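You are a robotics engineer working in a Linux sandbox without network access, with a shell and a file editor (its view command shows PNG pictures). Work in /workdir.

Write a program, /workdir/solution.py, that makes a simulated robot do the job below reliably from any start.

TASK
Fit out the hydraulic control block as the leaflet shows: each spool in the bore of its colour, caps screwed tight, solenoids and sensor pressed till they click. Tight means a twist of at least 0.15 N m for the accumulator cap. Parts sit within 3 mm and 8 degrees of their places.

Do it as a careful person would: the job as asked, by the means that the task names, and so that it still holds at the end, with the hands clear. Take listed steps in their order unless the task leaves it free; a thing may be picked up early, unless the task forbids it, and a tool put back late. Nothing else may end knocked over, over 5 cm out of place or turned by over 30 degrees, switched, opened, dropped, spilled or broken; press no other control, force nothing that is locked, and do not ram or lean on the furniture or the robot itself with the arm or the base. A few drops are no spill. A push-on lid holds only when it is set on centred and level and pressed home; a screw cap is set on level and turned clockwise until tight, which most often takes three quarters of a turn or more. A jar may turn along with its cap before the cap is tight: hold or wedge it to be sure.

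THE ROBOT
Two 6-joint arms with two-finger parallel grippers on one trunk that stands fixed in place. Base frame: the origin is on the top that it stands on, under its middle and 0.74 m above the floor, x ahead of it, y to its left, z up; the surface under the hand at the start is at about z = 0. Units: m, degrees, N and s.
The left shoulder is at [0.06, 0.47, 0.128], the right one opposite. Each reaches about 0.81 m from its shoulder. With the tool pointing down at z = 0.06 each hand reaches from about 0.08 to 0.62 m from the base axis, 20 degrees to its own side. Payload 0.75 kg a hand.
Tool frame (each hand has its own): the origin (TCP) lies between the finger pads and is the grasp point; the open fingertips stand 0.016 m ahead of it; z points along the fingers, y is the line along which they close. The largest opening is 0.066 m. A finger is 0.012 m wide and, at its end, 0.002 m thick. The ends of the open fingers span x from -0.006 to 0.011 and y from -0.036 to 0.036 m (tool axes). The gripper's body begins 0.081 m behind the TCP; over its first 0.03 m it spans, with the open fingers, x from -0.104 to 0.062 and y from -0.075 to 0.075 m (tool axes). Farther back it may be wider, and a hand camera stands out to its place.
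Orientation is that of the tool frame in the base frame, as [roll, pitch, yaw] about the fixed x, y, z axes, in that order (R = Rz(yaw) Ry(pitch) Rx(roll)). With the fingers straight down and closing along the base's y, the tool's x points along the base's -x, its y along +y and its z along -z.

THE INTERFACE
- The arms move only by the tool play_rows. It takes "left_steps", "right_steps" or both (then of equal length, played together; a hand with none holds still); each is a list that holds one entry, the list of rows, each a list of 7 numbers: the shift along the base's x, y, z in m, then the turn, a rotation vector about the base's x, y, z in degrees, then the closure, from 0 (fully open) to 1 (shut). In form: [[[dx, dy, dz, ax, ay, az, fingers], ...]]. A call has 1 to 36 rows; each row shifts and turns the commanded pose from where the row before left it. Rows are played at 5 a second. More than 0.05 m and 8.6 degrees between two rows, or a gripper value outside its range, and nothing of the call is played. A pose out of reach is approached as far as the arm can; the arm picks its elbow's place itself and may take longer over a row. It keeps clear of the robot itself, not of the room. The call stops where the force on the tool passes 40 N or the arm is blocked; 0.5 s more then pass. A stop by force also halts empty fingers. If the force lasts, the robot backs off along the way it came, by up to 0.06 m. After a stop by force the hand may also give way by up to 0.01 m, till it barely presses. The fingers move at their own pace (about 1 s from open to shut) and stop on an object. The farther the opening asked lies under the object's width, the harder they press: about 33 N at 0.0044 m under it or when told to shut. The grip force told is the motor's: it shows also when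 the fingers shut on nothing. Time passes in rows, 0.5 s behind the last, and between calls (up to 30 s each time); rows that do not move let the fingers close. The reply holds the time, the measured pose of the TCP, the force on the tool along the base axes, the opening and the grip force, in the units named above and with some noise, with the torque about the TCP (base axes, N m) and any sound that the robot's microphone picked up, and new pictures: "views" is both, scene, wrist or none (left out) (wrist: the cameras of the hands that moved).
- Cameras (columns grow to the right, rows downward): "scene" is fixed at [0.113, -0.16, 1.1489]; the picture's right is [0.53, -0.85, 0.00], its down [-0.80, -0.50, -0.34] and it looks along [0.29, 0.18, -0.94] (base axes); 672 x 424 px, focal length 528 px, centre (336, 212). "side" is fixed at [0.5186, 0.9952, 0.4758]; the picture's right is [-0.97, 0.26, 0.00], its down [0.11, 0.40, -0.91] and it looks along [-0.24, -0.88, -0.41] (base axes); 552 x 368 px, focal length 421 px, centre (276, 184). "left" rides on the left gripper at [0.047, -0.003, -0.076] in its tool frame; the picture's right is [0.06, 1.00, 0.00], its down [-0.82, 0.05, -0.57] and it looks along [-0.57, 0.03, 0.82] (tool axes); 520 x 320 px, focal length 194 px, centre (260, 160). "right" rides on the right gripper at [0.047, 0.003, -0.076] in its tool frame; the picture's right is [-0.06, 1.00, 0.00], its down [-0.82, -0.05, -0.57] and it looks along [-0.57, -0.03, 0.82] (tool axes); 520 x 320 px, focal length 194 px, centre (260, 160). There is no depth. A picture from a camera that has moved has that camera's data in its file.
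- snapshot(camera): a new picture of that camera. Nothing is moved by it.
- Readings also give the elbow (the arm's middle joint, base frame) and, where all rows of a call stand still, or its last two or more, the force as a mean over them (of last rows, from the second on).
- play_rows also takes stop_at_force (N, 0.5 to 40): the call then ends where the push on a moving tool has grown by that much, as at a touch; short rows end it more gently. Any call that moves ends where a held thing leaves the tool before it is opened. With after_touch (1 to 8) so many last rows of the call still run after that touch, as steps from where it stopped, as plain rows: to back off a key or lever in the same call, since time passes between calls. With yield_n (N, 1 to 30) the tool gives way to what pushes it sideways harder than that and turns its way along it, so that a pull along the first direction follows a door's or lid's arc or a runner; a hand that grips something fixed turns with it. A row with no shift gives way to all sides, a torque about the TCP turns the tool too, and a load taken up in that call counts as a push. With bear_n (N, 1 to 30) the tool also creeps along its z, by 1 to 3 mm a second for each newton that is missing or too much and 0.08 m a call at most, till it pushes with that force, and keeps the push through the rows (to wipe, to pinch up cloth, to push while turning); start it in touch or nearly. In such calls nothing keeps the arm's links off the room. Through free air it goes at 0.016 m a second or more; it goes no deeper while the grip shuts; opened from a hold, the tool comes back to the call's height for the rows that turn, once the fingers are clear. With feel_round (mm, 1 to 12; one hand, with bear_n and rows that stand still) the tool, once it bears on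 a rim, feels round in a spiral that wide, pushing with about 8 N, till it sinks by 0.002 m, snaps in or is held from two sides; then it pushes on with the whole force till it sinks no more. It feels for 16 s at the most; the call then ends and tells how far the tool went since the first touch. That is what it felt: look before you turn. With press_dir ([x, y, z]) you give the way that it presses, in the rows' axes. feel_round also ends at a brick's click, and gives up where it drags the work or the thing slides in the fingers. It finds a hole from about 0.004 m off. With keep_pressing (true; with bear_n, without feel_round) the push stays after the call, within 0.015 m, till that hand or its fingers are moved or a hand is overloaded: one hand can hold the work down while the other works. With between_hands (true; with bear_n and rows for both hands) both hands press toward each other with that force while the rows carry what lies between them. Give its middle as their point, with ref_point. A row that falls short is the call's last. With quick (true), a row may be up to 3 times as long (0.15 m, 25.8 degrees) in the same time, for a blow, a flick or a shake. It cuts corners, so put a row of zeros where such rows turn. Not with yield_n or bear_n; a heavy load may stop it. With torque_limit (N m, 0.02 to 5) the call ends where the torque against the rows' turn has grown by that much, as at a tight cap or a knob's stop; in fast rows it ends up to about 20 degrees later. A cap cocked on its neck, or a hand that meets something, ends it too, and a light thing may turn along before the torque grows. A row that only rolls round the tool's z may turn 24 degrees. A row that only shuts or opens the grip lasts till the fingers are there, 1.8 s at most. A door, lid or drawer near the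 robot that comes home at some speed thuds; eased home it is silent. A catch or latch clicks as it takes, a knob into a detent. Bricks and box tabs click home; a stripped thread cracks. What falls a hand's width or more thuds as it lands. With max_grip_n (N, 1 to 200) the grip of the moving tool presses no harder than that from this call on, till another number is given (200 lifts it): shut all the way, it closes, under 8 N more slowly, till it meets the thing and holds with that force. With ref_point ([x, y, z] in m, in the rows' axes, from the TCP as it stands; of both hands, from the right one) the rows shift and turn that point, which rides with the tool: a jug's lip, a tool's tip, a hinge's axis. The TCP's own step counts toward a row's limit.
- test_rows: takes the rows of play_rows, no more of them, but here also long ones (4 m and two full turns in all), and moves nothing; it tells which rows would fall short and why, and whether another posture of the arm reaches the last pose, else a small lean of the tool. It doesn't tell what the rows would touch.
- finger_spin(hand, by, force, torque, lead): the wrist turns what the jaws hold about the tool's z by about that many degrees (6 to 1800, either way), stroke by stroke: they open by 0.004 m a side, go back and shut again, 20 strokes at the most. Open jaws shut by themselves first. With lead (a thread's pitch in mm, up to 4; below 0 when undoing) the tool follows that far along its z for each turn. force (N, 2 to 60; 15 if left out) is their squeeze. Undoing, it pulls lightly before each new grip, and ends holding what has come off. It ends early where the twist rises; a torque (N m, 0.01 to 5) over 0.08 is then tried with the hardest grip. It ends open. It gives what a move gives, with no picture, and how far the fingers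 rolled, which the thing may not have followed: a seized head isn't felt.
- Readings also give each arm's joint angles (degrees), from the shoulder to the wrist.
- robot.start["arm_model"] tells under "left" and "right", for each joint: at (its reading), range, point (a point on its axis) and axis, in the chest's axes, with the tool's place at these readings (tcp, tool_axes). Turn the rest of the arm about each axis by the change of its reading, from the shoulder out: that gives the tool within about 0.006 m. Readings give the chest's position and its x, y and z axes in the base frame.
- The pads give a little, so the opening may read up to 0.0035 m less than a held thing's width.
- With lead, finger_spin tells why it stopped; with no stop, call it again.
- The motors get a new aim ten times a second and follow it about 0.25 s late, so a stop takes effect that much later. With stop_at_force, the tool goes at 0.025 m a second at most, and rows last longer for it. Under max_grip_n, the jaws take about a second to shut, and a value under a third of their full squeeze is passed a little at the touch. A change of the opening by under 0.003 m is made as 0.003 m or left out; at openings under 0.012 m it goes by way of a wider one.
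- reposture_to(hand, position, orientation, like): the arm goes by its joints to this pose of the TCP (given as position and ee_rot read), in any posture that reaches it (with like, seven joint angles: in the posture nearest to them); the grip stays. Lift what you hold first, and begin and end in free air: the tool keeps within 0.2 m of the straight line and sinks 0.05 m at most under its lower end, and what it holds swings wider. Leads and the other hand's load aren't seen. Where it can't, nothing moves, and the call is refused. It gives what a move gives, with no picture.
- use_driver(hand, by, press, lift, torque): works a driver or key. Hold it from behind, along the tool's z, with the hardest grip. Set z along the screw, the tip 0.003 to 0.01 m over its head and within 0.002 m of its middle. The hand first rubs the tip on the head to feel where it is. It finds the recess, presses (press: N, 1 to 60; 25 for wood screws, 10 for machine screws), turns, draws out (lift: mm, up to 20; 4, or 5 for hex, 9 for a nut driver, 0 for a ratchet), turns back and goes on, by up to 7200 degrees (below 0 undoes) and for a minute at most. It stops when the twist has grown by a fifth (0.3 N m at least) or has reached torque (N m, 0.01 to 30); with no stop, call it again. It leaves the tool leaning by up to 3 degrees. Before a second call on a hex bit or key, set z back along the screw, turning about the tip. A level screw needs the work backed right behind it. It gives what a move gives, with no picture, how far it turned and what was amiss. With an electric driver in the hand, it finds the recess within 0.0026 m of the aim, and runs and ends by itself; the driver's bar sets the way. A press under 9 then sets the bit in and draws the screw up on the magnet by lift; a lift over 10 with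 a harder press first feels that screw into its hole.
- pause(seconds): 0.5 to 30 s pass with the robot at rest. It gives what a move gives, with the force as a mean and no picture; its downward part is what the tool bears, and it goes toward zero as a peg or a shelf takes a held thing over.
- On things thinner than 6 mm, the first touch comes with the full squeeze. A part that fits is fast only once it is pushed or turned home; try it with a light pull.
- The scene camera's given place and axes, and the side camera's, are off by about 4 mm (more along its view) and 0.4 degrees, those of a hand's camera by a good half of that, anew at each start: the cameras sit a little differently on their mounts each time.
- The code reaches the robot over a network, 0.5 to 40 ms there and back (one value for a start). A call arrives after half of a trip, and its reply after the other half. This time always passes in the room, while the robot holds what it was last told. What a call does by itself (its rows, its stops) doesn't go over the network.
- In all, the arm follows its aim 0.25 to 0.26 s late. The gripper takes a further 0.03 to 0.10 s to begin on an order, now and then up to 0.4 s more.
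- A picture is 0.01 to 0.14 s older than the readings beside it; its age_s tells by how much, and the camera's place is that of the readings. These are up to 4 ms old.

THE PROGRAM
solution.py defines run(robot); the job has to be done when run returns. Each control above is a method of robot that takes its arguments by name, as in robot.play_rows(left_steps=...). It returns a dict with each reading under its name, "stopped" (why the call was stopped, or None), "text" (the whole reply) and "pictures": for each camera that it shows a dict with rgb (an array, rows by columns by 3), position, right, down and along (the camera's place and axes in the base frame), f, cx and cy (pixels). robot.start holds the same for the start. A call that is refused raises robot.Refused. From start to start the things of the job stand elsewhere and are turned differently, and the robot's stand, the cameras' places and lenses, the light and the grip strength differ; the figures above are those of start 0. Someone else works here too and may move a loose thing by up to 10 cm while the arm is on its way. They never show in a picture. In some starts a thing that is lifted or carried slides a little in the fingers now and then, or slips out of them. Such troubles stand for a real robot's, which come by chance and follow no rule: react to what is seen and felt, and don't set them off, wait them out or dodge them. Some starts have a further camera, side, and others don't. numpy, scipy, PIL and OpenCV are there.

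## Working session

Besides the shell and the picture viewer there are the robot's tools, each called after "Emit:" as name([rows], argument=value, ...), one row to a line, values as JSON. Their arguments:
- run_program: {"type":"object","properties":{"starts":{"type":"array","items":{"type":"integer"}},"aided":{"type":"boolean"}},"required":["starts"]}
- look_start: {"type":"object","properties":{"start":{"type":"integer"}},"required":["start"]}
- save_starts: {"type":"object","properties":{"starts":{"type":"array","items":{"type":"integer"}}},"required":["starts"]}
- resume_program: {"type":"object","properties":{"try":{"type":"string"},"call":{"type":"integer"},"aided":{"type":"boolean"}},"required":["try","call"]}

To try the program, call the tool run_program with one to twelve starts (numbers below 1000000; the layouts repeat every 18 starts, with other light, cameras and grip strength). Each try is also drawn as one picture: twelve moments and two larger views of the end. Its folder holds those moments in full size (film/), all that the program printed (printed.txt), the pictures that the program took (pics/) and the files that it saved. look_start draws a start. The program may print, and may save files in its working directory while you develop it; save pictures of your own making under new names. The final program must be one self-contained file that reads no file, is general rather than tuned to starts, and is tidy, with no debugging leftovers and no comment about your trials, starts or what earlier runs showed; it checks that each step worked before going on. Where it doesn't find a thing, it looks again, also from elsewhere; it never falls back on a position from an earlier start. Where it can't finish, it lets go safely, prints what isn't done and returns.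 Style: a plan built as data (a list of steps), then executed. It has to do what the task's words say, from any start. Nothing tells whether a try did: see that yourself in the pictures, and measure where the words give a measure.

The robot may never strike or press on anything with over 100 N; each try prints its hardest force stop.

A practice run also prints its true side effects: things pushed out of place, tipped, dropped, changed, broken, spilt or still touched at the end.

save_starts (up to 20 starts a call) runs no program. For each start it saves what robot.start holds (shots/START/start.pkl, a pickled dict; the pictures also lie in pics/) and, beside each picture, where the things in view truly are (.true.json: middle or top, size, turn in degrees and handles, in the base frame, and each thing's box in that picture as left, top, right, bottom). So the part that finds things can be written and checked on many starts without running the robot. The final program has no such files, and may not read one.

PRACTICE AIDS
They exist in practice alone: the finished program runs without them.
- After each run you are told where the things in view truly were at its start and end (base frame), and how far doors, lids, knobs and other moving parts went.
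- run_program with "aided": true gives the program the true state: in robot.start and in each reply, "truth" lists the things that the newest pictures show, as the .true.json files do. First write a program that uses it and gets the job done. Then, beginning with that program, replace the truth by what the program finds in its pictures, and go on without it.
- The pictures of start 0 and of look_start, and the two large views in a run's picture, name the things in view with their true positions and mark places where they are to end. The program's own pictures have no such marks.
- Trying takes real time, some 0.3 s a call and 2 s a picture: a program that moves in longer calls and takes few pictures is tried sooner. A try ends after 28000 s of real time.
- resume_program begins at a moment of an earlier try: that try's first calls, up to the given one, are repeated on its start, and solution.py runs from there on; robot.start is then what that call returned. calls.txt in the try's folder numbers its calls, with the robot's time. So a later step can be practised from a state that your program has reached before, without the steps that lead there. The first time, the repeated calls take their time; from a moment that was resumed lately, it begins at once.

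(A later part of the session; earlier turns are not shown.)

```bash
cd /workdir && cat src/j_cell.py
```

```text
# ---------------------------------------------------------------- the work cell

# Ways to look at a point: the tool's tilt in degrees and the row of the picture that shows the point.
GLANCES = ((0, 70), (20, 70), (45, 70), (0, 130), (0, 190), (-20, 130))


def nearest_first(start, postures):
    left, tour = list(postures), [start]
    while left:
        tour.append(left.pop(int(np.argmin([np.abs(q - tour[-1]).max() for q in left]))))
    return tour[1:]


def block_tour(arm, block, solids, count, seed):
    """Postures, as unlike as can be, from which the hand camera sees the block."""
    rng = np.random.default_rng(seed)
    shape, found = hand_shape(OPENING), []
    for _ in range(500):
        spot = on_block(block, [0.01, rng.uniform(-0.05, 0.05), BLOCK_TOP])
        azimuth, tilt, distance, row = rng.uniform([-np.pi, 0, 0.15, 60], [np.pi, 42 * DEG, 0.25, 100])
        q = arm.solve(*arm.aim(spot, azimuth, tilt, distance, row))
        if q is not None and arm.room(q, shape, solids) > 0.03:
            found.append(q)
    if len(found) <= count:
        return found
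    scaled, chosen = found / np.std(found, 0), [0]
    while len(chosen) < count:
        chosen.append(np.linalg.norm(scaled[:, None] - scaled[chosen], axis=-1).min(1).argmax())
    return [found[i] for i in chosen]


def bench_tour(arm, solids, swing=0.0):
    """Postures from which the hand camera sees the arm's half of the bench."""
    shape, found = hand_shape(OPENING), []
    for radius, tilt in ((0.19, -12), (0.3, -3), (0.4, 5), (0.48, 20)):
        for waist in (-50, -20, 10, 40, 68):
            azimuth = (waist * DEG - swing) * arm.kinematics.signs[0]
            spot = arm.kinematics.shoulder * [1, 1, 0] + radius * heading(azimuth)
            options = (arm.solve(spot + UP * z, tool_axes(azimuth, tilt * DEG)) for z in (0.19, 0.24, 0.3))
            q = next((q for q in options if q is not None and arm.room(q, shape, solids) > 0.025), None)
            if q is not None and abs(spot[1]) < 0.66:
                found.append(q)
    return found


def lookouts(arm, point, solids, count, distances, taken=()):
    """Postures that show a point from close by and from directions unlike each other and those of the views taken."""
    shape, options = hand_shape(OPENING), []
    for azimuth, (tilt, row), distance in product(np.arange(0, 360, 30) * DEG, GLANCES, distances):
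        position, axes = arm.aim(point, azimuth, tilt * DEG, distance, row)
        q = arm.solve(position, axes)
        if q is not None:
            eye = arm.calibration.camera(position, axes)[0]
            options.append((q, eye, strain(q, axes) + distance / 0.03 + 3 * unit(eye - point)[2]))
    if not options:
        return []
    postures, eyes, costs = map(np.array, zip(*options))
    sights = (eyes - point) / np.linalg.norm(eyes - point, axis=1, keepdims=True)
    costs += 20 * blocked(eyes, point + 0.03 * sights, solids)
    seen, chosen = [unit(view.position - point) for view in taken], []
    while len(chosen) < count and np.isfinite(costs).any():
        alike = sum(12 * np.clip((sights @ sight - 0.6) / 0.4, 0, 1) ** 2 for sight in seen)
        best = np.argmin(costs + alike + np.abs(postures - ([arm.joints] + chosen)[-1]).max(1))
        costs[best] = np.inf
        if arm.room(postures[best], shape, solids + [CLUTTER]) > 8 * MM:
            chosen.append(postures[best])
            seen.append(sights[best])
    return chosen


class Cell:
    """The robot and what it knows of the things around it."""

    def __init__(self, robot):
        self.link = Link(robot)
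        self.arms = [Arm(self.link, hand) for hand in HANDS]
        self.tall = robot_solids([arm.kinematics.shoulder for arm in self.arms])
        self.block, self.trays, self.casts = None, [], {}
        self.loose, self.fitted, self.close_ups = {}, {}, []
        self.margin = 25 * MM

    def mouth(self, bore):
        return on_block(self.block, BORES[bore])

    def solids(self, without=None):
        parts = (part for part in (*self.loose, *self.fitted.values()) if part is not without)
        return self.tall + self.trays + [solid for part in parts for solid in part.solids()]

    def move(self, arm, q, load=None, without=None):
        shape, solids = hand_shape(arm.gap, load), self.solids(without)
        way = arm.route(q, shape, solids, self.margin) or arm.route(q, shape, solids, self.margin / 2)
        if way is None:
            raise NoWay(f"there is no free way for the {arm.hand} arm")
        arm.follow(way)

    def park(self, arm):
        q = arm.kinematics.inverse(arm.kinematics.shoulder * [1, 0.96, 0] + [0.27, 0, 0.2], tool_axes(0))
        if np.abs(q - arm.joints).max() > 5 * DEG:
            self.move(arm, q)

    def travel(self, arm, q, load=None, without=None):
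        """Takes one arm to a posture, with the other one out of the way."""
        for other in self.arms:
            if other is not arm:
                self.park(other)
        self.move(arm, q, load, without)

    def tour(self, arm, postures):
        """Pictures from those of the postures that the arm can get to."""
        arm.grip(OPENING)
        views = []
        for q in nearest_first(arm.joints, postures):
            try:
                self.travel(arm, q)
            except NoWay:
                continue
            views.append(arm.look())
        return views

    def labelled(self, view):
        return hide_furniture(label_pixels(view, self.casts[view.hand]), self.tall, self.trays, self.fitted.values())

    def spot_block(self):
        """The block's rough pose, as most of the cameras agree on it."""
        views = [View.of(picture) for picture in self.link.robot.start["pictures"].values()]
        for arm in self.arms:
            self.park(arm)
        views += [View.of(self.link.call("snapshot", camera=camera)["pictures"][camera])
                  for camera in self.link.robot.start["pictures"] if camera not in HANDS]
        for arm in (None, *self.arms):
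            if arm is not None:
                postures = (arm.solve(np.array([x, 0.3 * arm.kinematics.shoulder[1], 0.27]), tool_axes(0)) for x in (0.2, 0.35))
                views += self.tour(arm, [q for q in postures if q is not None])
            poses = np.array([pose for pose in map(find_block, views) if pose is not None]).reshape(-1, 3)
            agree = (np.abs(poses[:, None] - poses) < [0.035, 0.035, 0.25]).all(-1)
            if agree.sum(1).max(initial=0) >= 2:
                return np.median(poses[agree[agree.sum(1).argmax()]], 0)
        raise Trouble("the block wasn't found")

    def prepare(self):
        """Finds the block, calibrates the arms on it and maps the bench."""
        robot, views = self.tall, []
        self.block = self.spot_block()
        for seed in range(3):
            self.tall = robot + block_solids(self.block) + [leaflet_solid(self.block[0] + 0.14, self.block[1], 0, 0.8)]
            for arm in self.arms:
                views += self.tour(arm, block_tour(arm, self.block, self.solids() + [CLUTTER], 12, seed))
            self.block, fixes, misses = calibrate({arm.hand: arm.calibration for arm in self.arms}, self.block, views)
            P('cal', self.block, len(fixes), misses)  # dev
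            if all(sum(fix.view.hand == hand and miss < 5 for fix, miss in zip(fixes, misses)) >= 7 for hand in HANDS):
                break
        else:
            raise Trouble("the arms couldn't be calibrated on the block")
        for arm in self.arms[::-1]:
            views += self.tour(arm, bench_tour(arm, self.solids() + [CLUTTER]))
        self.casts = {hand: colour_cast([view for view in views if view.hand == hand]) for hand in HANDS}
        for view in views:
            label_pixels(view, self.casts[view.hand])
        self.trays = find_trays(views, self.block)
        self.tall = robot + block_solids(self.block) + (find_backdrop(views, self.block) or self.tall[-1:])
        self.margin = 12 * MM
        self.update(views, *self.bench)

    @property
    def bench(self):
        """The corners of the area where parts are looked for."""
        return np.array([-0.05, -0.68]), np.array([self.block[0] + 0.33, 0.68])

    def update(self, views, low, high):
        """Takes the loose parts between two corners from these views. Returns those that it found."""
        views = [self.labelled(view) for view in views]
        self.loose = {part: share for part, share in self.loose.items()
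                      if not ((part.centre[:2] > low) & (part.centre[:2] < high)).all() or not best_views(views, part.centre)}
        for view, part in product(views, self.loose):
            hide_part(view, part)
        found = dict(find_parts(views, low - 0.01, high + 0.01, self.trays))
        self.loose.update(found)
        P('   found', '; '.join('%s %s z%.2f s%.2f' % (p.kind.name, (p.centre * 1e3).round(), p.axis[2], s) for p, s in found.items()))  # dev
        return list(found)

    def inspect(self, arm, point, reach, count=2):
        """Looks closely at the bench around a point. Returns the parts found there."""
        distances = np.array([0.09, 0.12, 0.15]) + reach
        self.close_ups = self.tour(arm, lookouts(arm, point, self.solids(), count, distances))
        return self.update(self.close_ups, point[:2] - reach, point[:2] + reach) if self.close_ups else []

    def survey(self, swing):
        views = [view for arm in self.arms for view in self.tour(arm, bench_tour(arm, self.solids() + [CLUTTER], swing))]
        self.update(views, *self.bench)
```

```bash
cd /workdir && cat src/a_geom.py src/d_arm.py
```

```text
"""Fits out the hydraulic control block in the order of its leaflet."""
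import time  # dev
from dataclasses import dataclass, field, replace
from functools import cached_property
from itertools import product

import cv2
import numpy as np
from scipy.optimize import least_squares
from scipy.spatial.transform import Rotation

MM = 1e-3
DEG = np.pi / 180
UP = np.array([0.0, 0.0, 1.0])
HANDS = ("left", "right")


# ---------------------------------------------------------------- geometry

def rot_y(angle):
    c, s = np.cos(angle), np.sin(angle)
    return np.array([[c, 0, s], [0, 1, 0], [-s, 0, c]])


def rot_z(angle):
    c, s = np.cos(angle), np.sin(angle)
    return np.array([[c, -s, 0], [s, c, 0], [0, 0, 1]])


def from_rotvec(vector):
    return cv2.Rodrigues(np.asarray(vector, float))[0]


def to_rotvec(matrix):
    return Rotation.from_matrix(matrix).as_rotvec()


def unit(vector):
    return np.asarray(vector, float) / np.linalg.norm(vector)


def wrap(angle):
    return (angle + np.pi) % (2 * np.pi) - np.pi


def heading(angle):
    return np.array([np.cos(angle), np.sin(angle), 0.0])


def tool_axes(azimuth, tilt=0.0):
    """Fingers down, the hand camera facing `azimuth`, the fingertips swung that way by `tilt`."""
    return rot_z(azimuth) @ rot_y(-tilt) @ np.diag([-1.0, 1.0, -1.0])


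class Kinematics:
    """A six-joint arm with a spherical wrist, measured from the robot's own arm model."""

    def __init__(self, model, chest):
        used = [0, 1, 3, 4, 5, 6]
        points, axes = np.array(model["point"])[used], np.array(model["axis"])[used]
        self.limits = np.radians(np.array(model["range"])[used])
        self.shoulder = points[1] + np.round(chest, 3)
        side = np.sign(axes[0, 2])
        self.signs = np.array([side, 1, 1, side, 1, side])
        self.upper = np.linalg.norm(points[2] - points[1])
        self.fore = np.linalg.norm(points[4] - points[2])
        self.tool = np.linalg.norm(np.array(model["tcp"]) - points[4])
        self.crank = np.arccos((points[2] - points[1])[2] / self.upper)
        lean = np.sign((points[2] - points[1]) @ heading(np.radians(model["at"][0]) * side))
        self.crank = lean * self.crank - np.radians(model["at"][1])

    def chain(self, q):
        """Elbow, wrist and TCP positions and the tool's axes."""
        q = q * self.signs
        waist = rot_z(q[0])
        elbow = self.shoulder + (waist @ rot_y(q[1] + self.crank))[:, 2] * self.upper
        forearm = waist @ rot_y(q[1] + q[2])
        wrist = elbow + forearm[:, 2] * self.fore
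        axes = forearm @ rot_z(q[3]) @ rot_y(q[4]) @ rot_z(q[5])
        return elbow, wrist, wrist + axes[:, 2] * self.tool, axes

    def forward(self, q):
        return self.chain(q)[2:]

    def inverse(self, position, axes):
        """The elbow-up joint angles for a pose, or None if it is too far."""
        w = position - self.tool * axes[:, 2] - self.shoulder
        radius, a, b = np.hypot(w[0], w[1]), self.upper, self.fore
        cosine = (w @ w - a * a - b * b) / (2 * a * b)
        if abs(cosine) > 1:
            return None
        bend = np.arccos(cosine)
        q0 = np.arctan2(w[1], w[0])
        q1 = np.arctan2(radius, w[2]) - np.arctan2(b * np.sin(bend), a + b * cosine) - self.crank
        q2 = bend + self.crank
        m = (rot_z(q0) @ rot_y(q1 + q2)).T @ axes
        wrist = np.arctan2(m[1, 2], m[0, 2]), np.arccos(np.clip(m[2, 2], -1, 1)), np.arctan2(m[2, 1], -m[2, 0])
        return np.array([q0, q1, q2, *wrist]) * self.signs


@dataclass(eq=False)
class View:
    """A picture with its camera's place; the columns of `axes` are right, down and along."""
    rgb: np.ndarray
    position: np.ndarray
    axes: np.ndarray
    f: float
    centre: np.ndarray
    hand: str = None
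    joints: np.ndarray = None
    gap: float = None
    free: np.ndarray = None
    labels: np.ndarray = None

    @classmethod
    def of(cls, picture):
        axes = Rotation.from_matrix(np.array([picture[k] for k in ("right", "down", "along")]).T).as_matrix()
        return cls(np.asarray(picture["rgb"]), np.array(picture["position"], float), axes, picture["f"],
                   np.array([picture["cx"], picture["cy"]]) - 0.5)

    def project(self, points):
        local = (np.asarray(points) - self.position) @ self.axes
        depth = local[..., 2:]
        return np.where(depth > 0.01, self.f * local[..., :2] / np.maximum(depth, 0.01) + self.centre, -1e4)

    def rays(self, pixels):
        flat = (np.asarray(pixels, float) - self.centre) / self.f
        return np.concatenate([flat, np.ones_like(flat[..., :1])], -1) @ self.axes.T

    def on_plane(self, pixels, height):
        rays = self.rays(pixels)
        return self.position + rays * ((height - self.position[2]) / np.minimum(rays[..., 2:], -1e-6))

    def sees(self, pixels):
        """Which pixels lie in the picture and are not hidden by the fingers."""
        free = np.ones(self.rgb.shape[:2], np.uint8) if self.free is None else self.free.astype(np.uint8)
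        return sample(free, pixels, cv2.INTER_NEAREST, cv2.BORDER_CONSTANT) > 0


def sample(image, pixels, how=cv2.INTER_LINEAR, border=cv2.BORDER_REPLICATE):
    """The image's values at an array of (column, row) positions."""
    grid = np.asarray(pixels, np.float32)
    flat = grid.reshape(-1, grid.shape[-2], 2) if grid.ndim > 2 else grid.reshape(1, -1, 2)
    return cv2.remap(image, flat, None, how, borderMode=border).reshape(grid.shape[:-1] + image.shape[2:])


# ---------------------------------------------------------------- the arms

OPENING = 66 * MM
ROW_SHIFT, ROW_TURN, MOST_ROWS = 0.045, 8 * DEG, 36


class Trouble(Exception):
    """Something didn't go as it should."""


class NoWay(Trouble):
    """An arm has no free way to where it should go."""


def closure_for(gap):
    return float(np.clip(1 - gap / OPENING, 0, 1))


class Link:
    """The robot and its newest reply."""

    def __init__(self, robot):
        self.robot, self.reply = robot, robot.start

    def call(self, control, **arguments):
        try:
            reply = getattr(self.robot, control)(**arguments)
        except self.robot.Refused as refusal:
            raise Trouble(f"{control} was refused: {refusal}") from None
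        if "left_position" in reply:
            self.reply = reply
        return reply


class Arm:
    """One arm, moved by its true poses. Joint angles are always those that the motors read.

    `command` is the pose that the motors were last told, or None where a stop has left it unknown."""

    def __init__(self, link, hand):
        self.link, self.hand = link, hand
        start = link.reply
        self.kinematics = Kinematics(start["arm_model"][hand], start["chest position"])
        self.calibration = Calibration(self.kinematics, self.reading, View.of(start["pictures"][hand]))
        self.command, self.closure = None, 0.0

    def read(self, name):
        return self.link.reply[f"{self.hand}_{name}"]

    @property
    def reading(self):
        return np.array(self.read("position")), Rotation.from_euler("xyz", self.read("ee_rot"), True).as_matrix()

    @property
    def joints(self):
        return self.kinematics.inverse(*self.reading)

    @property
    def pose(self):
        return self.calibration.tool(self.joints)

    @property
    def gap(self):
        return self.read("finger_gap")

    def solve(self, position, axes):
        """Joint angles for a true pose that the arm takes with ease, or None."""
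        q = self.calibration.joints(position, axes)
        if q is None:
            return None
        wrist = self.kinematics.chain(q)[1] - self.kinematics.shoulder
        low, high = np.array([[-60, -60, 26, -110, 12, -165], [72, 85, 150, 110, 120, 165]]) * DEG
        return q if (q > low).all() and (q < high).all() and np.hypot(*wrist[:2]) > 0.17 else None

    def line(self, start, end, step):
        """Joint angles along the straight line between two true poses, or None."""
        turn = to_rotvec(end[1] @ start[1].T)
        count = int(max(np.linalg.norm(end[0] - start[0]) / step, np.linalg.norm(turn) / (150 * DEG * step))) + 1
        path = [self.calibration.joints(start[0] + (end[0] - start[0]) * t, from_rotvec(turn * t) @ start[1])
                for t in np.arange(1, count + 1) / count]
        return None if any(q is None for q in path) else path

    def rows(self, path):
        """Rows that take the command through the given joint angles."""
        rows = []
        for q in path:
            position, axes = self.kinematics.forward(q)
            shift, turn = position - self.command[0], to_rotvec(axes @ self.command[1].T)
            count = int(max(np.linalg.norm(shift) / ROW_SHIFT, np.linalg.norm(turn) / ROW_TURN)) + 1
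            rows += [[*(shift / count).tolist(), *(turn / count / DEG).tolist(), self.closure]] * count
            self.command = position, axes
        return rows

    def play(self, rows, **options):
        """Plays rows and tells whether they ran to their end."""
        for first in range(0, len(rows), MOST_ROWS):
            reply = self.link.call("play_rows", **{f"{self.hand}_steps": [rows[first:first + MOST_ROWS]]}, **options)
            if reply["stopped"] or any("out of reach" in key for key in reply):
                self.command = None
                return False
        return True

    def still(self, count=1):
        return [[0.0] * 6 + [self.closure]] * count

    def lag(self, q, way):
        """How far the joints stay beyond their command after moving up (way 1) or down (-1), or at rest (0)."""
        _, wrist, position, _ = self.kinematics.chain(q)
        inner, outer = (np.hypot(*(p - self.kinematics.shoulder)[:2]) for p in (wrist, position))
        sag = [0, 2.6 * inner + 0.85 * outer - 0.3, 0.42,
               -0.5 * np.sin(q[3]) * np.sin(q[4]) * np.sin(q[1] + q[2]), 0.65 * (outer - inner), 0]
        friction = [0.17, 0.25 + 1.7 * inner, 0.47, 0.15, 0.3, 0.15]
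        return (np.array(sag) - way * np.array(friction)) * DEG

    def leading(self, path):
        """Commands that run ahead of a path by the joints' lag, and one that then holds its end."""
        commands, last, way = [], self.joints, np.zeros(6)
        for q in path:
            moves = np.abs(q - last) > 0.06 * DEG
            way, last = np.where(moves, np.sign(q - last), way), np.where(moves, q, last)
            commands.append(q - self.lag(q, way))
        return commands + [commands[-1], path[-1] - self.lag(path[-1], 0)]

    def follow(self, path):
        """Goes through joint angles, and slows down before the end so as not to swing past it."""
        if self.command is None:
            self.take_command()
        *_, before, end = self.joints, *path
        halvings = np.arange(1, np.log2(max(np.abs(end - before).max() / (0.07 * DEG), 1)) / 1.3)
        path = [*path[:-1], *(end + (before - end) * 0.4 ** k for k in halvings), end]
        if not self.play(self.rows(self.leading(path))):
            raise Trouble(f"the {self.hand} arm was stopped: {self.link.reply['stopped']}")

    def glide(self, start, end, step=6 * MM):
        """Follows the straight line between two true poses."""
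        path = self.line(start, end, step)
        if path is None:
            raise Trouble(f"the {self.hand} arm can't reach that far")
        self.follow(path)

    def swung(self, q, point, height):
        """The posture in which the shoulder alone has brought a point of the tool frame to a height, and that point."""
        for _ in range(3):
            position, axes = self.calibration.tool(q)
            place = position + axes @ point
            q = q + np.eye(6)[1] * (place[2] - height) / np.hypot(*(place - self.kinematics.shoulder)[:2])
        return q, place

    def swing(self, point, height):
        """Moves the shoulder alone, which keeps the other joints just where their friction holds them."""
        start = self.joints
        end = self.swung(start, point, height)[0]
        self.follow(list(np.linspace(start, end, int(abs(end - start)[1] / (0.3 * DEG)) + 2)[1:]))

    def centre(self, point, target):
        """Nudges the wrist till a swing of the shoulder would bring a point of the tool frame to the target."""
        for _ in range(4):
            q = self.joints
            place, *beside = (self.swung(q + step, point, target[2])[1][:2] for step in (0, *np.eye(6)[3:5] * DEG))
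            if np.linalg.norm(place - target[:2]) < 0.5 * MM:
                break
            turns = np.linalg.solve((beside - place).T, target[:2] - place)
            self.follow([q + np.clip(turns, -2, 2) @ np.eye(6)[3:5] * DEG * 0.85])

    def back_off(self, shift):
        """Shifts the tool from wherever it is commanded to."""
        self.play([[*(shift / 4).tolist(), 0.0, 0.0, 0.0, self.closure]] * 4)
        self.command = None

    def take_command(self):
        """Holds the present pose by an absolute order, so that the command is known again."""
        position, axes = self.kinematics.forward(self.joints - self.lag(self.joints, 0))
        self.link.call("reposture_to", hand=self.hand, position=position.tolist(), like=list(self.read("joint angles")),
                       orientation=Rotation.from_matrix(axes).as_euler("xyz", True).tolist())
        self.command = position, axes

    def room(self, q, shape, solids, enough=0.04):
        """The room left around the hand, shaped as given, and the forearm."""
        elbow, wrist, position, axes = self.calibration.chain(q)
        links = np.vstack([np.linspace(elbow, wrist, 8), np.linspace(wrist, position - 0.145 * axes[:, 2], 3)])
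        return min(room_for(shape[0] @ axes.T + position, shape[1], solids, enough),
                   room_for(links, np.full(len(links), 40 * MM), solids, enough))

    def raised(self, q, height):
        """A way up from a posture until the TCP is that high, drawn in where the reach demands it."""
        position, axes = self.calibration.tool(q)
        if position[2] >= height:
            return [q]
        inward = unit((self.kinematics.shoulder - position) * [1, 1, 0])
        for pull in np.arange(0, 0.16, 0.03):
            top = position + UP * (height - position[2]) + pull * inward
            if self.solve(top, axes) is not None:
                return [q] + (self.line((position, axes), (top, axes), 0.025) or [])
        return [q]

    def route(self, goal, shape, solids, margin):
        """The lowest free way from here to the goal that crosses over all that may lie on the bench, or None."""
        start = self.joints
        ends = [min(margin, room - 0.3 * abs(room) - MM) for room in (self.room(q, shape, solids) for q in (start, goal))]
        for height in (0.09, 0.11, 0.13, 0.15, 0.17, 0.2, 0.24, 0.28, 0.33):
            up, down = self.raised(start, height), self.raised(goal, height)[::-1]
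            count = int(np.max(np.abs(down[0] - up[-1]) / [4, 4, 5, 7, 7, 7]) / DEG) + 1
            across = np.linspace(up[-1], down[0], 2 * count + 1)
            legs = (across, solids + [CLUTTER], margin), (up[1:], solids, ends[0]), (down[:-1], solids, ends[1])
            if all(self.room(q, shape, near, margin) >= least for leg, near, least in legs for q in leg):
                return up[1:] + list(across[2::2]) + down[1:]
        return None

    def grip(self, gap, **options):
        if closure_for(gap) != self.closure:
            self.closure = closure_for(gap)
            self.play(self.still(2), **options)

    def look(self):
        reply = self.link.call("snapshot", camera=self.hand)
        view = View.of(reply["pictures"][self.hand])
        view.hand, view.joints, view.gap = self.hand, self.joints, self.gap
        return self.calibration.prepare(view)

    def aim(self, point, azimuth, tilt, distance, row=70):
        """The tool pose that shows a point at the given row of the picture's middle column."""
        axes = tool_axes(azimuth, tilt)
        offset, camera = self.calibration.camera(np.zeros(3), axes)
        return point - distance * camera @ unit([0, (row - 160) / 194, 1]) - offset, axes
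```

```bash
cd /workdir && cat src/e_parts.py src/i_plan.py src/c_space.py
```

```text
# ---------------------------------------------------------------- the parts

@dataclass(frozen=True)
class Kind:
    """A turned part. Its sections, from the foot that goes into the bore, are (length, radius, colour) in mm.

    `grip` is how far over the foot the fingertips take it and `entry` how deep they may put it in. `ends` is the colour
    of its end faces if that is another, and one that `lies` is no good at standing on its foot."""
    name: str
    grip: float
    entry: float
    sections: tuple
    ends: str = None
    lies: bool = False

    @cached_property
    def steps(self):
        """Where the sections begin and end, from the middle."""
        ends = np.cumsum([0] + [s[0] for s in self.sections]) * MM
        return ends - ends[-1] / 2

    @cached_property
    def radii(self):
        return np.array([s[1] for s in self.sections]) * MM

    @property
    def length(self):
        return 2 * self.steps[-1]

    @property
    def radius(self):
        return self.radii.max()

    @property
    def width(self):
        """The width between the fingertips."""
        return 2 * self.radii[np.searchsorted(self.steps, self.grip - self.length / 2) - 1]

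    @property
    def reversible(self):
        return len(self.sections) == 1


KINDS = {kind.name: kind for kind in (
    Kind("accumulator spring", 11 * MM, 9 * MM, ((22, 10, "orange"),)),
    Kind("piston", 8.5 * MM, 7 * MM, ((16, 11.5, "steel"),), ends="white"),
    Kind("cap", 10.5 * MM, 5 * MM, ((6, 11, "steel"), (13.3, 15, "grey"), (0.7, 14.3, "grey"))),
    Kind("valve spring", 10.5 * MM, 9 * MM, ((20, 7, "wire"),)),
    *(Kind(f"{colour} spool", 17 * MM, 10 * MM, ((34, 7.5, colour),)) for colour in COLOURS),
    Kind("solenoid", 25 * MM, 9 * MM, ((9.5, 7.5, "steel"), (29, 14, "gold"), (5, 13.5, "black"), (9.5, 6, "black")), lies=True),
    Kind("strainer", 22 * MM, 11 * MM, ((23, 9.5, "mesh"), (13, 9.5, "white"))),
    Kind("sensor", 26 * MM, 13 * MM, ((14, 4.75, "gold"), (5, 9.5, "gold"), (15, 8.5, "teal"), (7, 6, "teal")), lies=True))}


def frame_about(axis):
    """Some axes whose z is the given one; unless that is upright, their y is level."""
    y = unit(np.cross(UP, axis) if abs(axis[2]) < 0.99 else np.cross(axis, [1.0, 0, 0]))
    return np.stack([np.cross(y, axis), y, axis], 1)


@dataclass(eq=False)
class Part:
    """A part at a place. Its axis points from its foot to its head."""
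    kind: Kind
    centre: np.ndarray
    axis: np.ndarray

    @classmethod
    def resting(cls, kind, x, y, axis, ground=0.0):
        part = cls(kind, np.array([x, y, 0.0]), np.asarray(axis, float))
        part.centre[2] = ground + part.depth(part.axis[2])
        return part

    def depth(self, rise):
        """How far the part reaches below its middle when its axis rises by this much."""
        rise = np.asarray(rise)[..., None]
        ends = np.maximum(-rise * self.kind.steps[:-1], -rise * self.kind.steps[1:])
        return (ends + self.kind.radii * np.sqrt(np.maximum(1 - rise ** 2, 0))).max(-1)

    def point(self, height):
        """The point of the axis at a height over the foot."""
        return self.centre + (height - self.kind.length / 2) * self.axis

    def moved(self, position, axes):
        """The part in the base frame, if it is given in a frame with this pose."""
        return Part(self.kind, position + axes @ self.centre, axes @ self.axis)

    def seen_from(self, position, axes):
        return Part(self.kind, (self.centre - position) @ axes, self.axis @ axes)

    def solids(self):
        steps, axes = self.kind.steps, frame_about(self.axis)
        return [Solid(self.centre + self.axis * (a + b) / 2, axes, np.array([r, r, (b - a) / 2]), r)
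                for a, b, r in zip(steps, steps[1:], self.kind.radii)]

    def meets(self, other):
        """Whether the other part's middle lies in this one, so that both can only be one and the same."""
        return min(solid.distance(other.centre) for solid in self.solids()) < 0.5 * other.kind.radius

    def rims(self):
        """Points round the ends of the sections."""
        ring = np.array([heading(a) for a in np.arange(0, 360, 45) * DEG])
        return np.vstack([(ring * s.half[0] + end * s.half * UP) @ s.axes.T + s.centre for s in self.solids() for end in (-1, 1)])

    def cast(self, origin, rays, swell=0.0):
        """How many ray lengths away each ray meets the part (inf if it doesn't), on which section, and if on an end."""
        start = origin - self.centre
        z0, dz = start @ self.axis, rays @ self.axis + 1e-12
        a, b = (rays * rays).sum(-1) - dz * dz + 1e-12, rays @ start - z0 * dz
        steps, radii = self.kind.steps[:, None], self.kind.radii[:, None] + swell
        square = b * b - a * (start @ start - z0 * z0 - radii ** 2)
        root, low, high = np.sqrt(np.maximum(square, 0)), (steps[:-1] - swell - z0) / dz, (steps[1:] + swell - z0) / dz
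        wall, end = (-b - root) / a, np.minimum(low, high)
        enter, leave = np.maximum(wall, end), np.minimum((-b + root) / a, np.maximum(low, high))
        enter = np.where((square > 0) & (enter < leave), enter, np.inf)
        section = enter.argmin(0)
        return enter.min(0), section, (end > wall)[section, np.arange(len(rays))]

# ---------------------------------------------------------------- ways to hold a part

LEANS = np.array([0, 10, -10, 20, -20, 30, -30, 38, -38, 45, -45, 52, -52, 60, -60, 75, -75, 90, -90, 110, -110, 130, -130]) * DEG
RESTING_PRICE = 4


@dataclass
class Stance:
    """A tool pose that has a part, which sits in the hand as `held`, at some place."""
    arm: Arm
    held: Part
    position: np.ndarray
    axes: np.ndarray
    gap: float
    cost: float

    def over(self, height):
        """The pose so far up the steepest way out that stays between the fingers."""
        return self.position + height * unit(UP - self.axes[:, 1] * self.axes[2, 1]), self.axes

    def corrected(self, held):
        """The nearest stance that has the part at the same place although it sits in the hand like this."""
        place = self.held.moved(self.position, self.axes)
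        axes = from_rotvec(np.cross(self.axes @ held.axis, place.axis)) @ self.axes
        return replace(self, held=held, position=place.centre - axes @ held.centre, axes=axes)


def cheapest(options):
    return min(filter(None, options), key=lambda option: option.cost, default=None)


def in_hand(kind, lean):
    """A part in the tool frame, taken so that the tool leans by this much when the part is upright."""
    axis = UP @ tool_axes(0, lean)
    return Part(kind, PAD + (kind.length / 2 - kind.grip) * axis, axis)


def free_length(held):
    """How far the foot of a held part stands out beyond the fingers."""
    return ((finger_points(held.kind.width, 1) - held.point(0)) @ held.axis).min()


def strain(q, axes):
    """The price of a posture: far out, near the wrist's dead point or twisted, the arm is soft and less exact."""
    _, _, elbow, twist, bend, roll = q / DEG
    return ((max(45 - elbow, 0) / 15) ** 2 + (max(35 - bend, 0) / 15) ** 2 + (max(bend - 105, 0) / 15) ** 2
            + (twist / 60) ** 2 + (roll / 200) ** 2 + (axes[2, 1] / 0.2) ** 2 + 1 + axes[2, 2])


def best_stance(arm, held, part, solids, lift=0.0):
    """The cheapest stance that has the part at its place, or None. The room is judged `lift` higher."""
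    across = unit(np.cross([0, 1, 0], held.axis))
    own = np.stack([across, np.cross(held.axis, across), held.axis], 1)
    options, frame = [], frame_about(part.axis)
    for turn in np.arange(0, 360, 10) * DEG:
        axes = frame @ rot_z(turn) @ own.T
        position = part.centre - axes @ held.centre
        if abs(axes[2, 1]) < 0.4 and axes[2, 2] < -0.45:
            q = arm.solve(position + UP * lift, axes)
            if q is not None and arm.solve(position + UP * 0.04, axes) is not None:
                options.append((strain(q, axes), q, position, axes))
    best = None
    for spare, price in ((13 * MM, 0), (8 * MM, 1.5)) if options else ():
        gap = held.kind.width + spare
        shape = hand_shape(gap)
        for cost, q, position, axes in sorted(options, key=lambda option: option[0]):
            if best is not None and cost + price >= best.cost:
                break
            room = arm.room(q, shape, solids, 6 * MM)
            cost += price + 6 * (1 - room / (6 * MM)) ** 2
            if room > 0.5 * MM and (best is None or cost < best.cost):
                best = Stance(arm, held, position, axes, gap, cost)
    return best


def takes(arms, part, solids, leans=LEANS):
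    """The stances to take a part in: the best for each arm and lean that works."""
    ways = [part, replace(part, axis=-part.axis)] if part.kind.reversible else [part]
    options = (cheapest(best_stance(arm, in_hand(part.kind, lean), way, solids) for way in ways) for arm in arms for lean in leans)
    return list(filter(None, options))


def entry_depth(held):
    """How deep a held part is put into its bore before the fingers let it go."""
    return min(free_length(held) - 1.5 * MM, held.kind.entry)


def entry_stance(arm, held, mouth, solids):
    """The best stance that has a held part entered into the bore with this mouth, or None.

    The hand camera judges the place of the foot best when it looks along the part."""
    depth = entry_depth(held)
    if depth < min(3.5 * MM, held.kind.entry):
        return None
    stance = best_stance(arm, held, Part(held.kind, mouth + UP * (held.kind.length / 2 - depth), UP), solids, 4 * MM)
    shallow = max(min(6.5 * MM, held.kind.entry) - depth, 0) / MM
    sideways = np.cross(held.axis, unit(held.centre - arm.calibration.mount[0]))[1]
    far = max(np.hypot(*(mouth - arm.kinematics.shoulder)[:2]) - 0.48, 0) / 0.08
    return stance and replace(stance, cost=stance.cost + shallow ** 2 + 3 * sideways ** 2 + far ** 2)


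@dataclass
class Move:
    """Take a part in this stance and enter it, or else rest it on the bench first for another grip."""
    part: Part
    take: Stance
    cost: float
    rest: Part = None


def resting_places(kind, solids, near):
    """Places for a part on free patches of the bench, the roomiest and nearest first."""
    points = plane_grid(np.arange(0.06, 0.56, 0.02), np.arange(-0.5, 0.51, 0.02), 6 * MM).reshape(-1, 3)
    room = np.min([solid.distance(points) for solid in solids], 0) - np.hypot(kind.radius, kind.length / 2 * kind.lies)
    order = np.argsort(np.linalg.norm(points - near, axis=1) - 5 * np.minimum(room, 0.045))
    spots = []
    for point in points[order[room[order] > 0.012]]:
        if all(np.linalg.norm(point - spot) > 0.035 for spot in spots):
            spots.append(point)
    return spots


class Planner:
    """Finds how a part gets into one bore."""

    def __init__(self, arms, kind, mouth, solids):
        self.arms, self.kind, self.mouth, self.entries = arms, kind, mouth, {}
        self.solids = solids

    def entry_cost(self, take):
        key = take.arm.hand, take.held.axis.tobytes()
        if key not in self.entries:
            stance = entry_stance(take.arm, take.held, self.mouth, self.solids(None))
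            self.entries[key] = np.inf if stance is None else stance.cost
        return self.entries[key]

    def direct(self, part, options):
        return cheapest(Move(part, take, take.cost + self.entry_cost(take)) for take in options if self.entry_cost(take) < np.inf)

    def by_rest(self, part, options):
        solids, best = self.solids(part), None
        leans = np.array([-45, -38, -52] if self.kind.lies else [0, 10, 20]) * DEG
        axes = [heading(a) for a in np.arange(0, 360, 30) * DEG] if self.kind.lies else [UP]
        options = sorted(options, key=lambda take: take.cost)
        for number, spot in enumerate(resting_places(self.kind, solids, self.mouth * [0.8, 0.5, 0])[:60] if options else ()):
            for rest in (Part.resting(self.kind, *spot[:2], axis) for axis in axes):
                onward = self.direct(rest, takes(self.arms, rest, solids, leans))
                for take in options if onward else ():
                    cost = take.cost + onward.cost + RESTING_PRICE
                    if best is not None and cost >= best.cost:
                        break
                    put = best_stance(take.arm, take.held, rest, solids)
                    best = cheapest([best, put and Move(part, take, cost + put.cost, rest)])
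            if best is not None and best.cost < options[0].cost + RESTING_PRICE + 1 + 0.2 * number:
                break
        return best

    def plan(self, parts):
        """The cheapest move for any of these parts, or None."""
        options = {part: takes(self.arms, part, self.solids(part)) for part in parts}
        best = cheapest(self.direct(part, options[part]) for part in parts)
        for part in sorted((p for p in parts if options[p]), key=lambda p: cheapest(options[p]).cost):
            if best is None or (best.rest is None and best.cost > cheapest(options[part]).cost + RESTING_PRICE + 2):
                best = cheapest([best, self.by_rest(part, options[part])])
        return best

# ---------------------------------------------------------------- room and hand

@dataclass
class Solid:
    """A box whose edges along its z are rounded; rounded all the way it is a cylinder."""
    centre: np.ndarray
    axes: np.ndarray
    half: np.ndarray
    rounding: float = 0.0

    @classmethod
    def standing(cls, x, y, yaw, half, height, rounding=0.0):
        return cls(np.array([x, y, height / 2]), rot_z(yaw), np.array([*half, height / 2]), rounding)

    def distance(self, points):
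        local = np.abs((points - self.centre) @ self.axes) - self.half
        x, y, z = local[..., 0] + self.rounding, local[..., 1] + self.rounding, local[..., 2]
        side = np.hypot(np.maximum(x, 0), np.maximum(y, 0)) + np.minimum(np.maximum(x, y), 0) - self.rounding
        return np.hypot(np.maximum(side, 0), np.maximum(z, 0)) + np.minimum(np.maximum(side, z), 0)

    def lattice(self, step):
        """Points all over the box."""
        spans = [np.linspace(-h, h, int(np.ceil(2 * h / step)) + 1) for h in self.half]
        local = np.stack(np.meshgrid(*spans), -1).reshape(-1, 3)
        return local[(np.abs(local) > self.half - 1e-9).any(1)] @ self.axes.T + self.centre


# Whatever lies on the bench is lower than this.
CLUTTER = Solid.standing(0.4, 0, 0, (1, 1), 55 * MM)


def tool_box(low, high):
    low, high = np.array(low) * MM, np.array(high) * MM
    return Solid((low + high) / 2, np.eye(3), (high - low) / 2).lattice(13 * MM)


# A finger's sections in the tool frame: z, its two ends in x, its inner and outer face beyond half the opening.
FINGER = np.array([[16, -3, 9, 0, 2.5], [8, -6, 10, 1, 4.5], [0, -9, 12, 2, 7], [-10, -14, 14, 3, 11],
                   [-20, -19, 18, 4, 15], [-32, -24, 22, 6, 20], [-45, -29, 27, 7, 25], [-60, -26, 26, 7, 25]]) * MM
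HAND_BODY = np.vstack([tool_box((-25, -75, -100), (25, 75, -72)), tool_box((-40, -25, -130), (30, 25, -100)),
                       tool_box((40, -12, -90), (63, 12, -66)), tool_box((-112, -23, -130), (-55, 23, -91))])
PAD = np.array([3, 0, 16]) * MM


def finger_points(gap, side):
    return np.array([[x, side * (gap / 2 + y), z] for z, back, front, inner, outer in FINGER
                     for x in np.linspace(back, front, 2 + int((front - back) / 0.008)) for y in (inner, outer)])


def hand_shape(gap, load=None):
    """Points of the hand and of a part that it holds, in the tool frame, and how much room each needs around it."""
    fingers = np.vstack([finger_points(gap, side) for side in (-1, 1)])
    carried = np.zeros((0, 3)) if load is None else load.rims()
    needs = np.r_[(PAD[2] - fingers[:, 2]) * 0.03, np.full(len(HAND_BODY), 5 * MM), np.zeros(len(carried))]
    return np.vstack([fingers, HAND_BODY, carried]), needs


def room_for(points, needs, solids, enough=0.04):
    """The least room left between the points and the solids or the bench, up to `enough`."""
    middle = (points.min(0) + points.max(0)) / 2
    reach = np.linalg.norm(points - middle, axis=1).max() + needs.max()
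    least = min(enough, (points[:, 2] - needs).min())
    for solid in solids:
        if solid.distance(middle) < reach + least:
            least = min(least, (solid.distance(points) - needs).min())
    return least


def finger_mask(view, offset, axes, margin):
    """The pixels that the fingers leave free for a camera at this place in the tool frame."""
    own = View(view.rgb, offset, axes, view.f, view.centre)
    mask = np.zeros(view.rgb.shape[:2], np.uint8)
    for side in (-1, 1):
        points = finger_points(view.gap, side)
        for z0, z1 in zip(FINGER[:-1, 0], FINGER[1:, 0]):
            piece = own.project(points[(points[:, 2] <= z0) & (points[:, 2] >= z1)])
            cv2.fillConvexPoly(mask, cv2.convexHull(piece.round().astype(np.int32)), 1)
        foot = own.project(points[points[:, 2] <= -45 * MM])
        foot = np.vstack([foot, foot + [0, 400], foot + [side * 400, 200]])
        cv2.fillConvexPoly(mask, cv2.convexHull(foot.round().astype(np.int32)), 1)
    return cv2.distanceTransform(1 - mask, cv2.DIST_L2, 3) > margin


def covered(view, solids):
    """The pixels in which one of the solids stands."""
    mask = np.zeros(view.rgb.shape[:2], np.uint8)
    for solid in solids:
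        pixels = view.project(solid.lattice(max(solid.half.max() / 4, 0.01)))
        pixels = pixels[pixels[:, 0] > -9999]
        if len(pixels) > 2:
            cv2.fillConvexPoly(mask, cv2.convexHull(pixels.round().astype(np.int32)), 1)
    return mask > 0


def blocked(starts, ends, solids):
    """Which of the straight lines between these points run through one of the solids."""
    points = np.linspace(starts, ends, 24)
    return np.min([solid.distance(points) for solid in solids], 0).min(0) < 0
```

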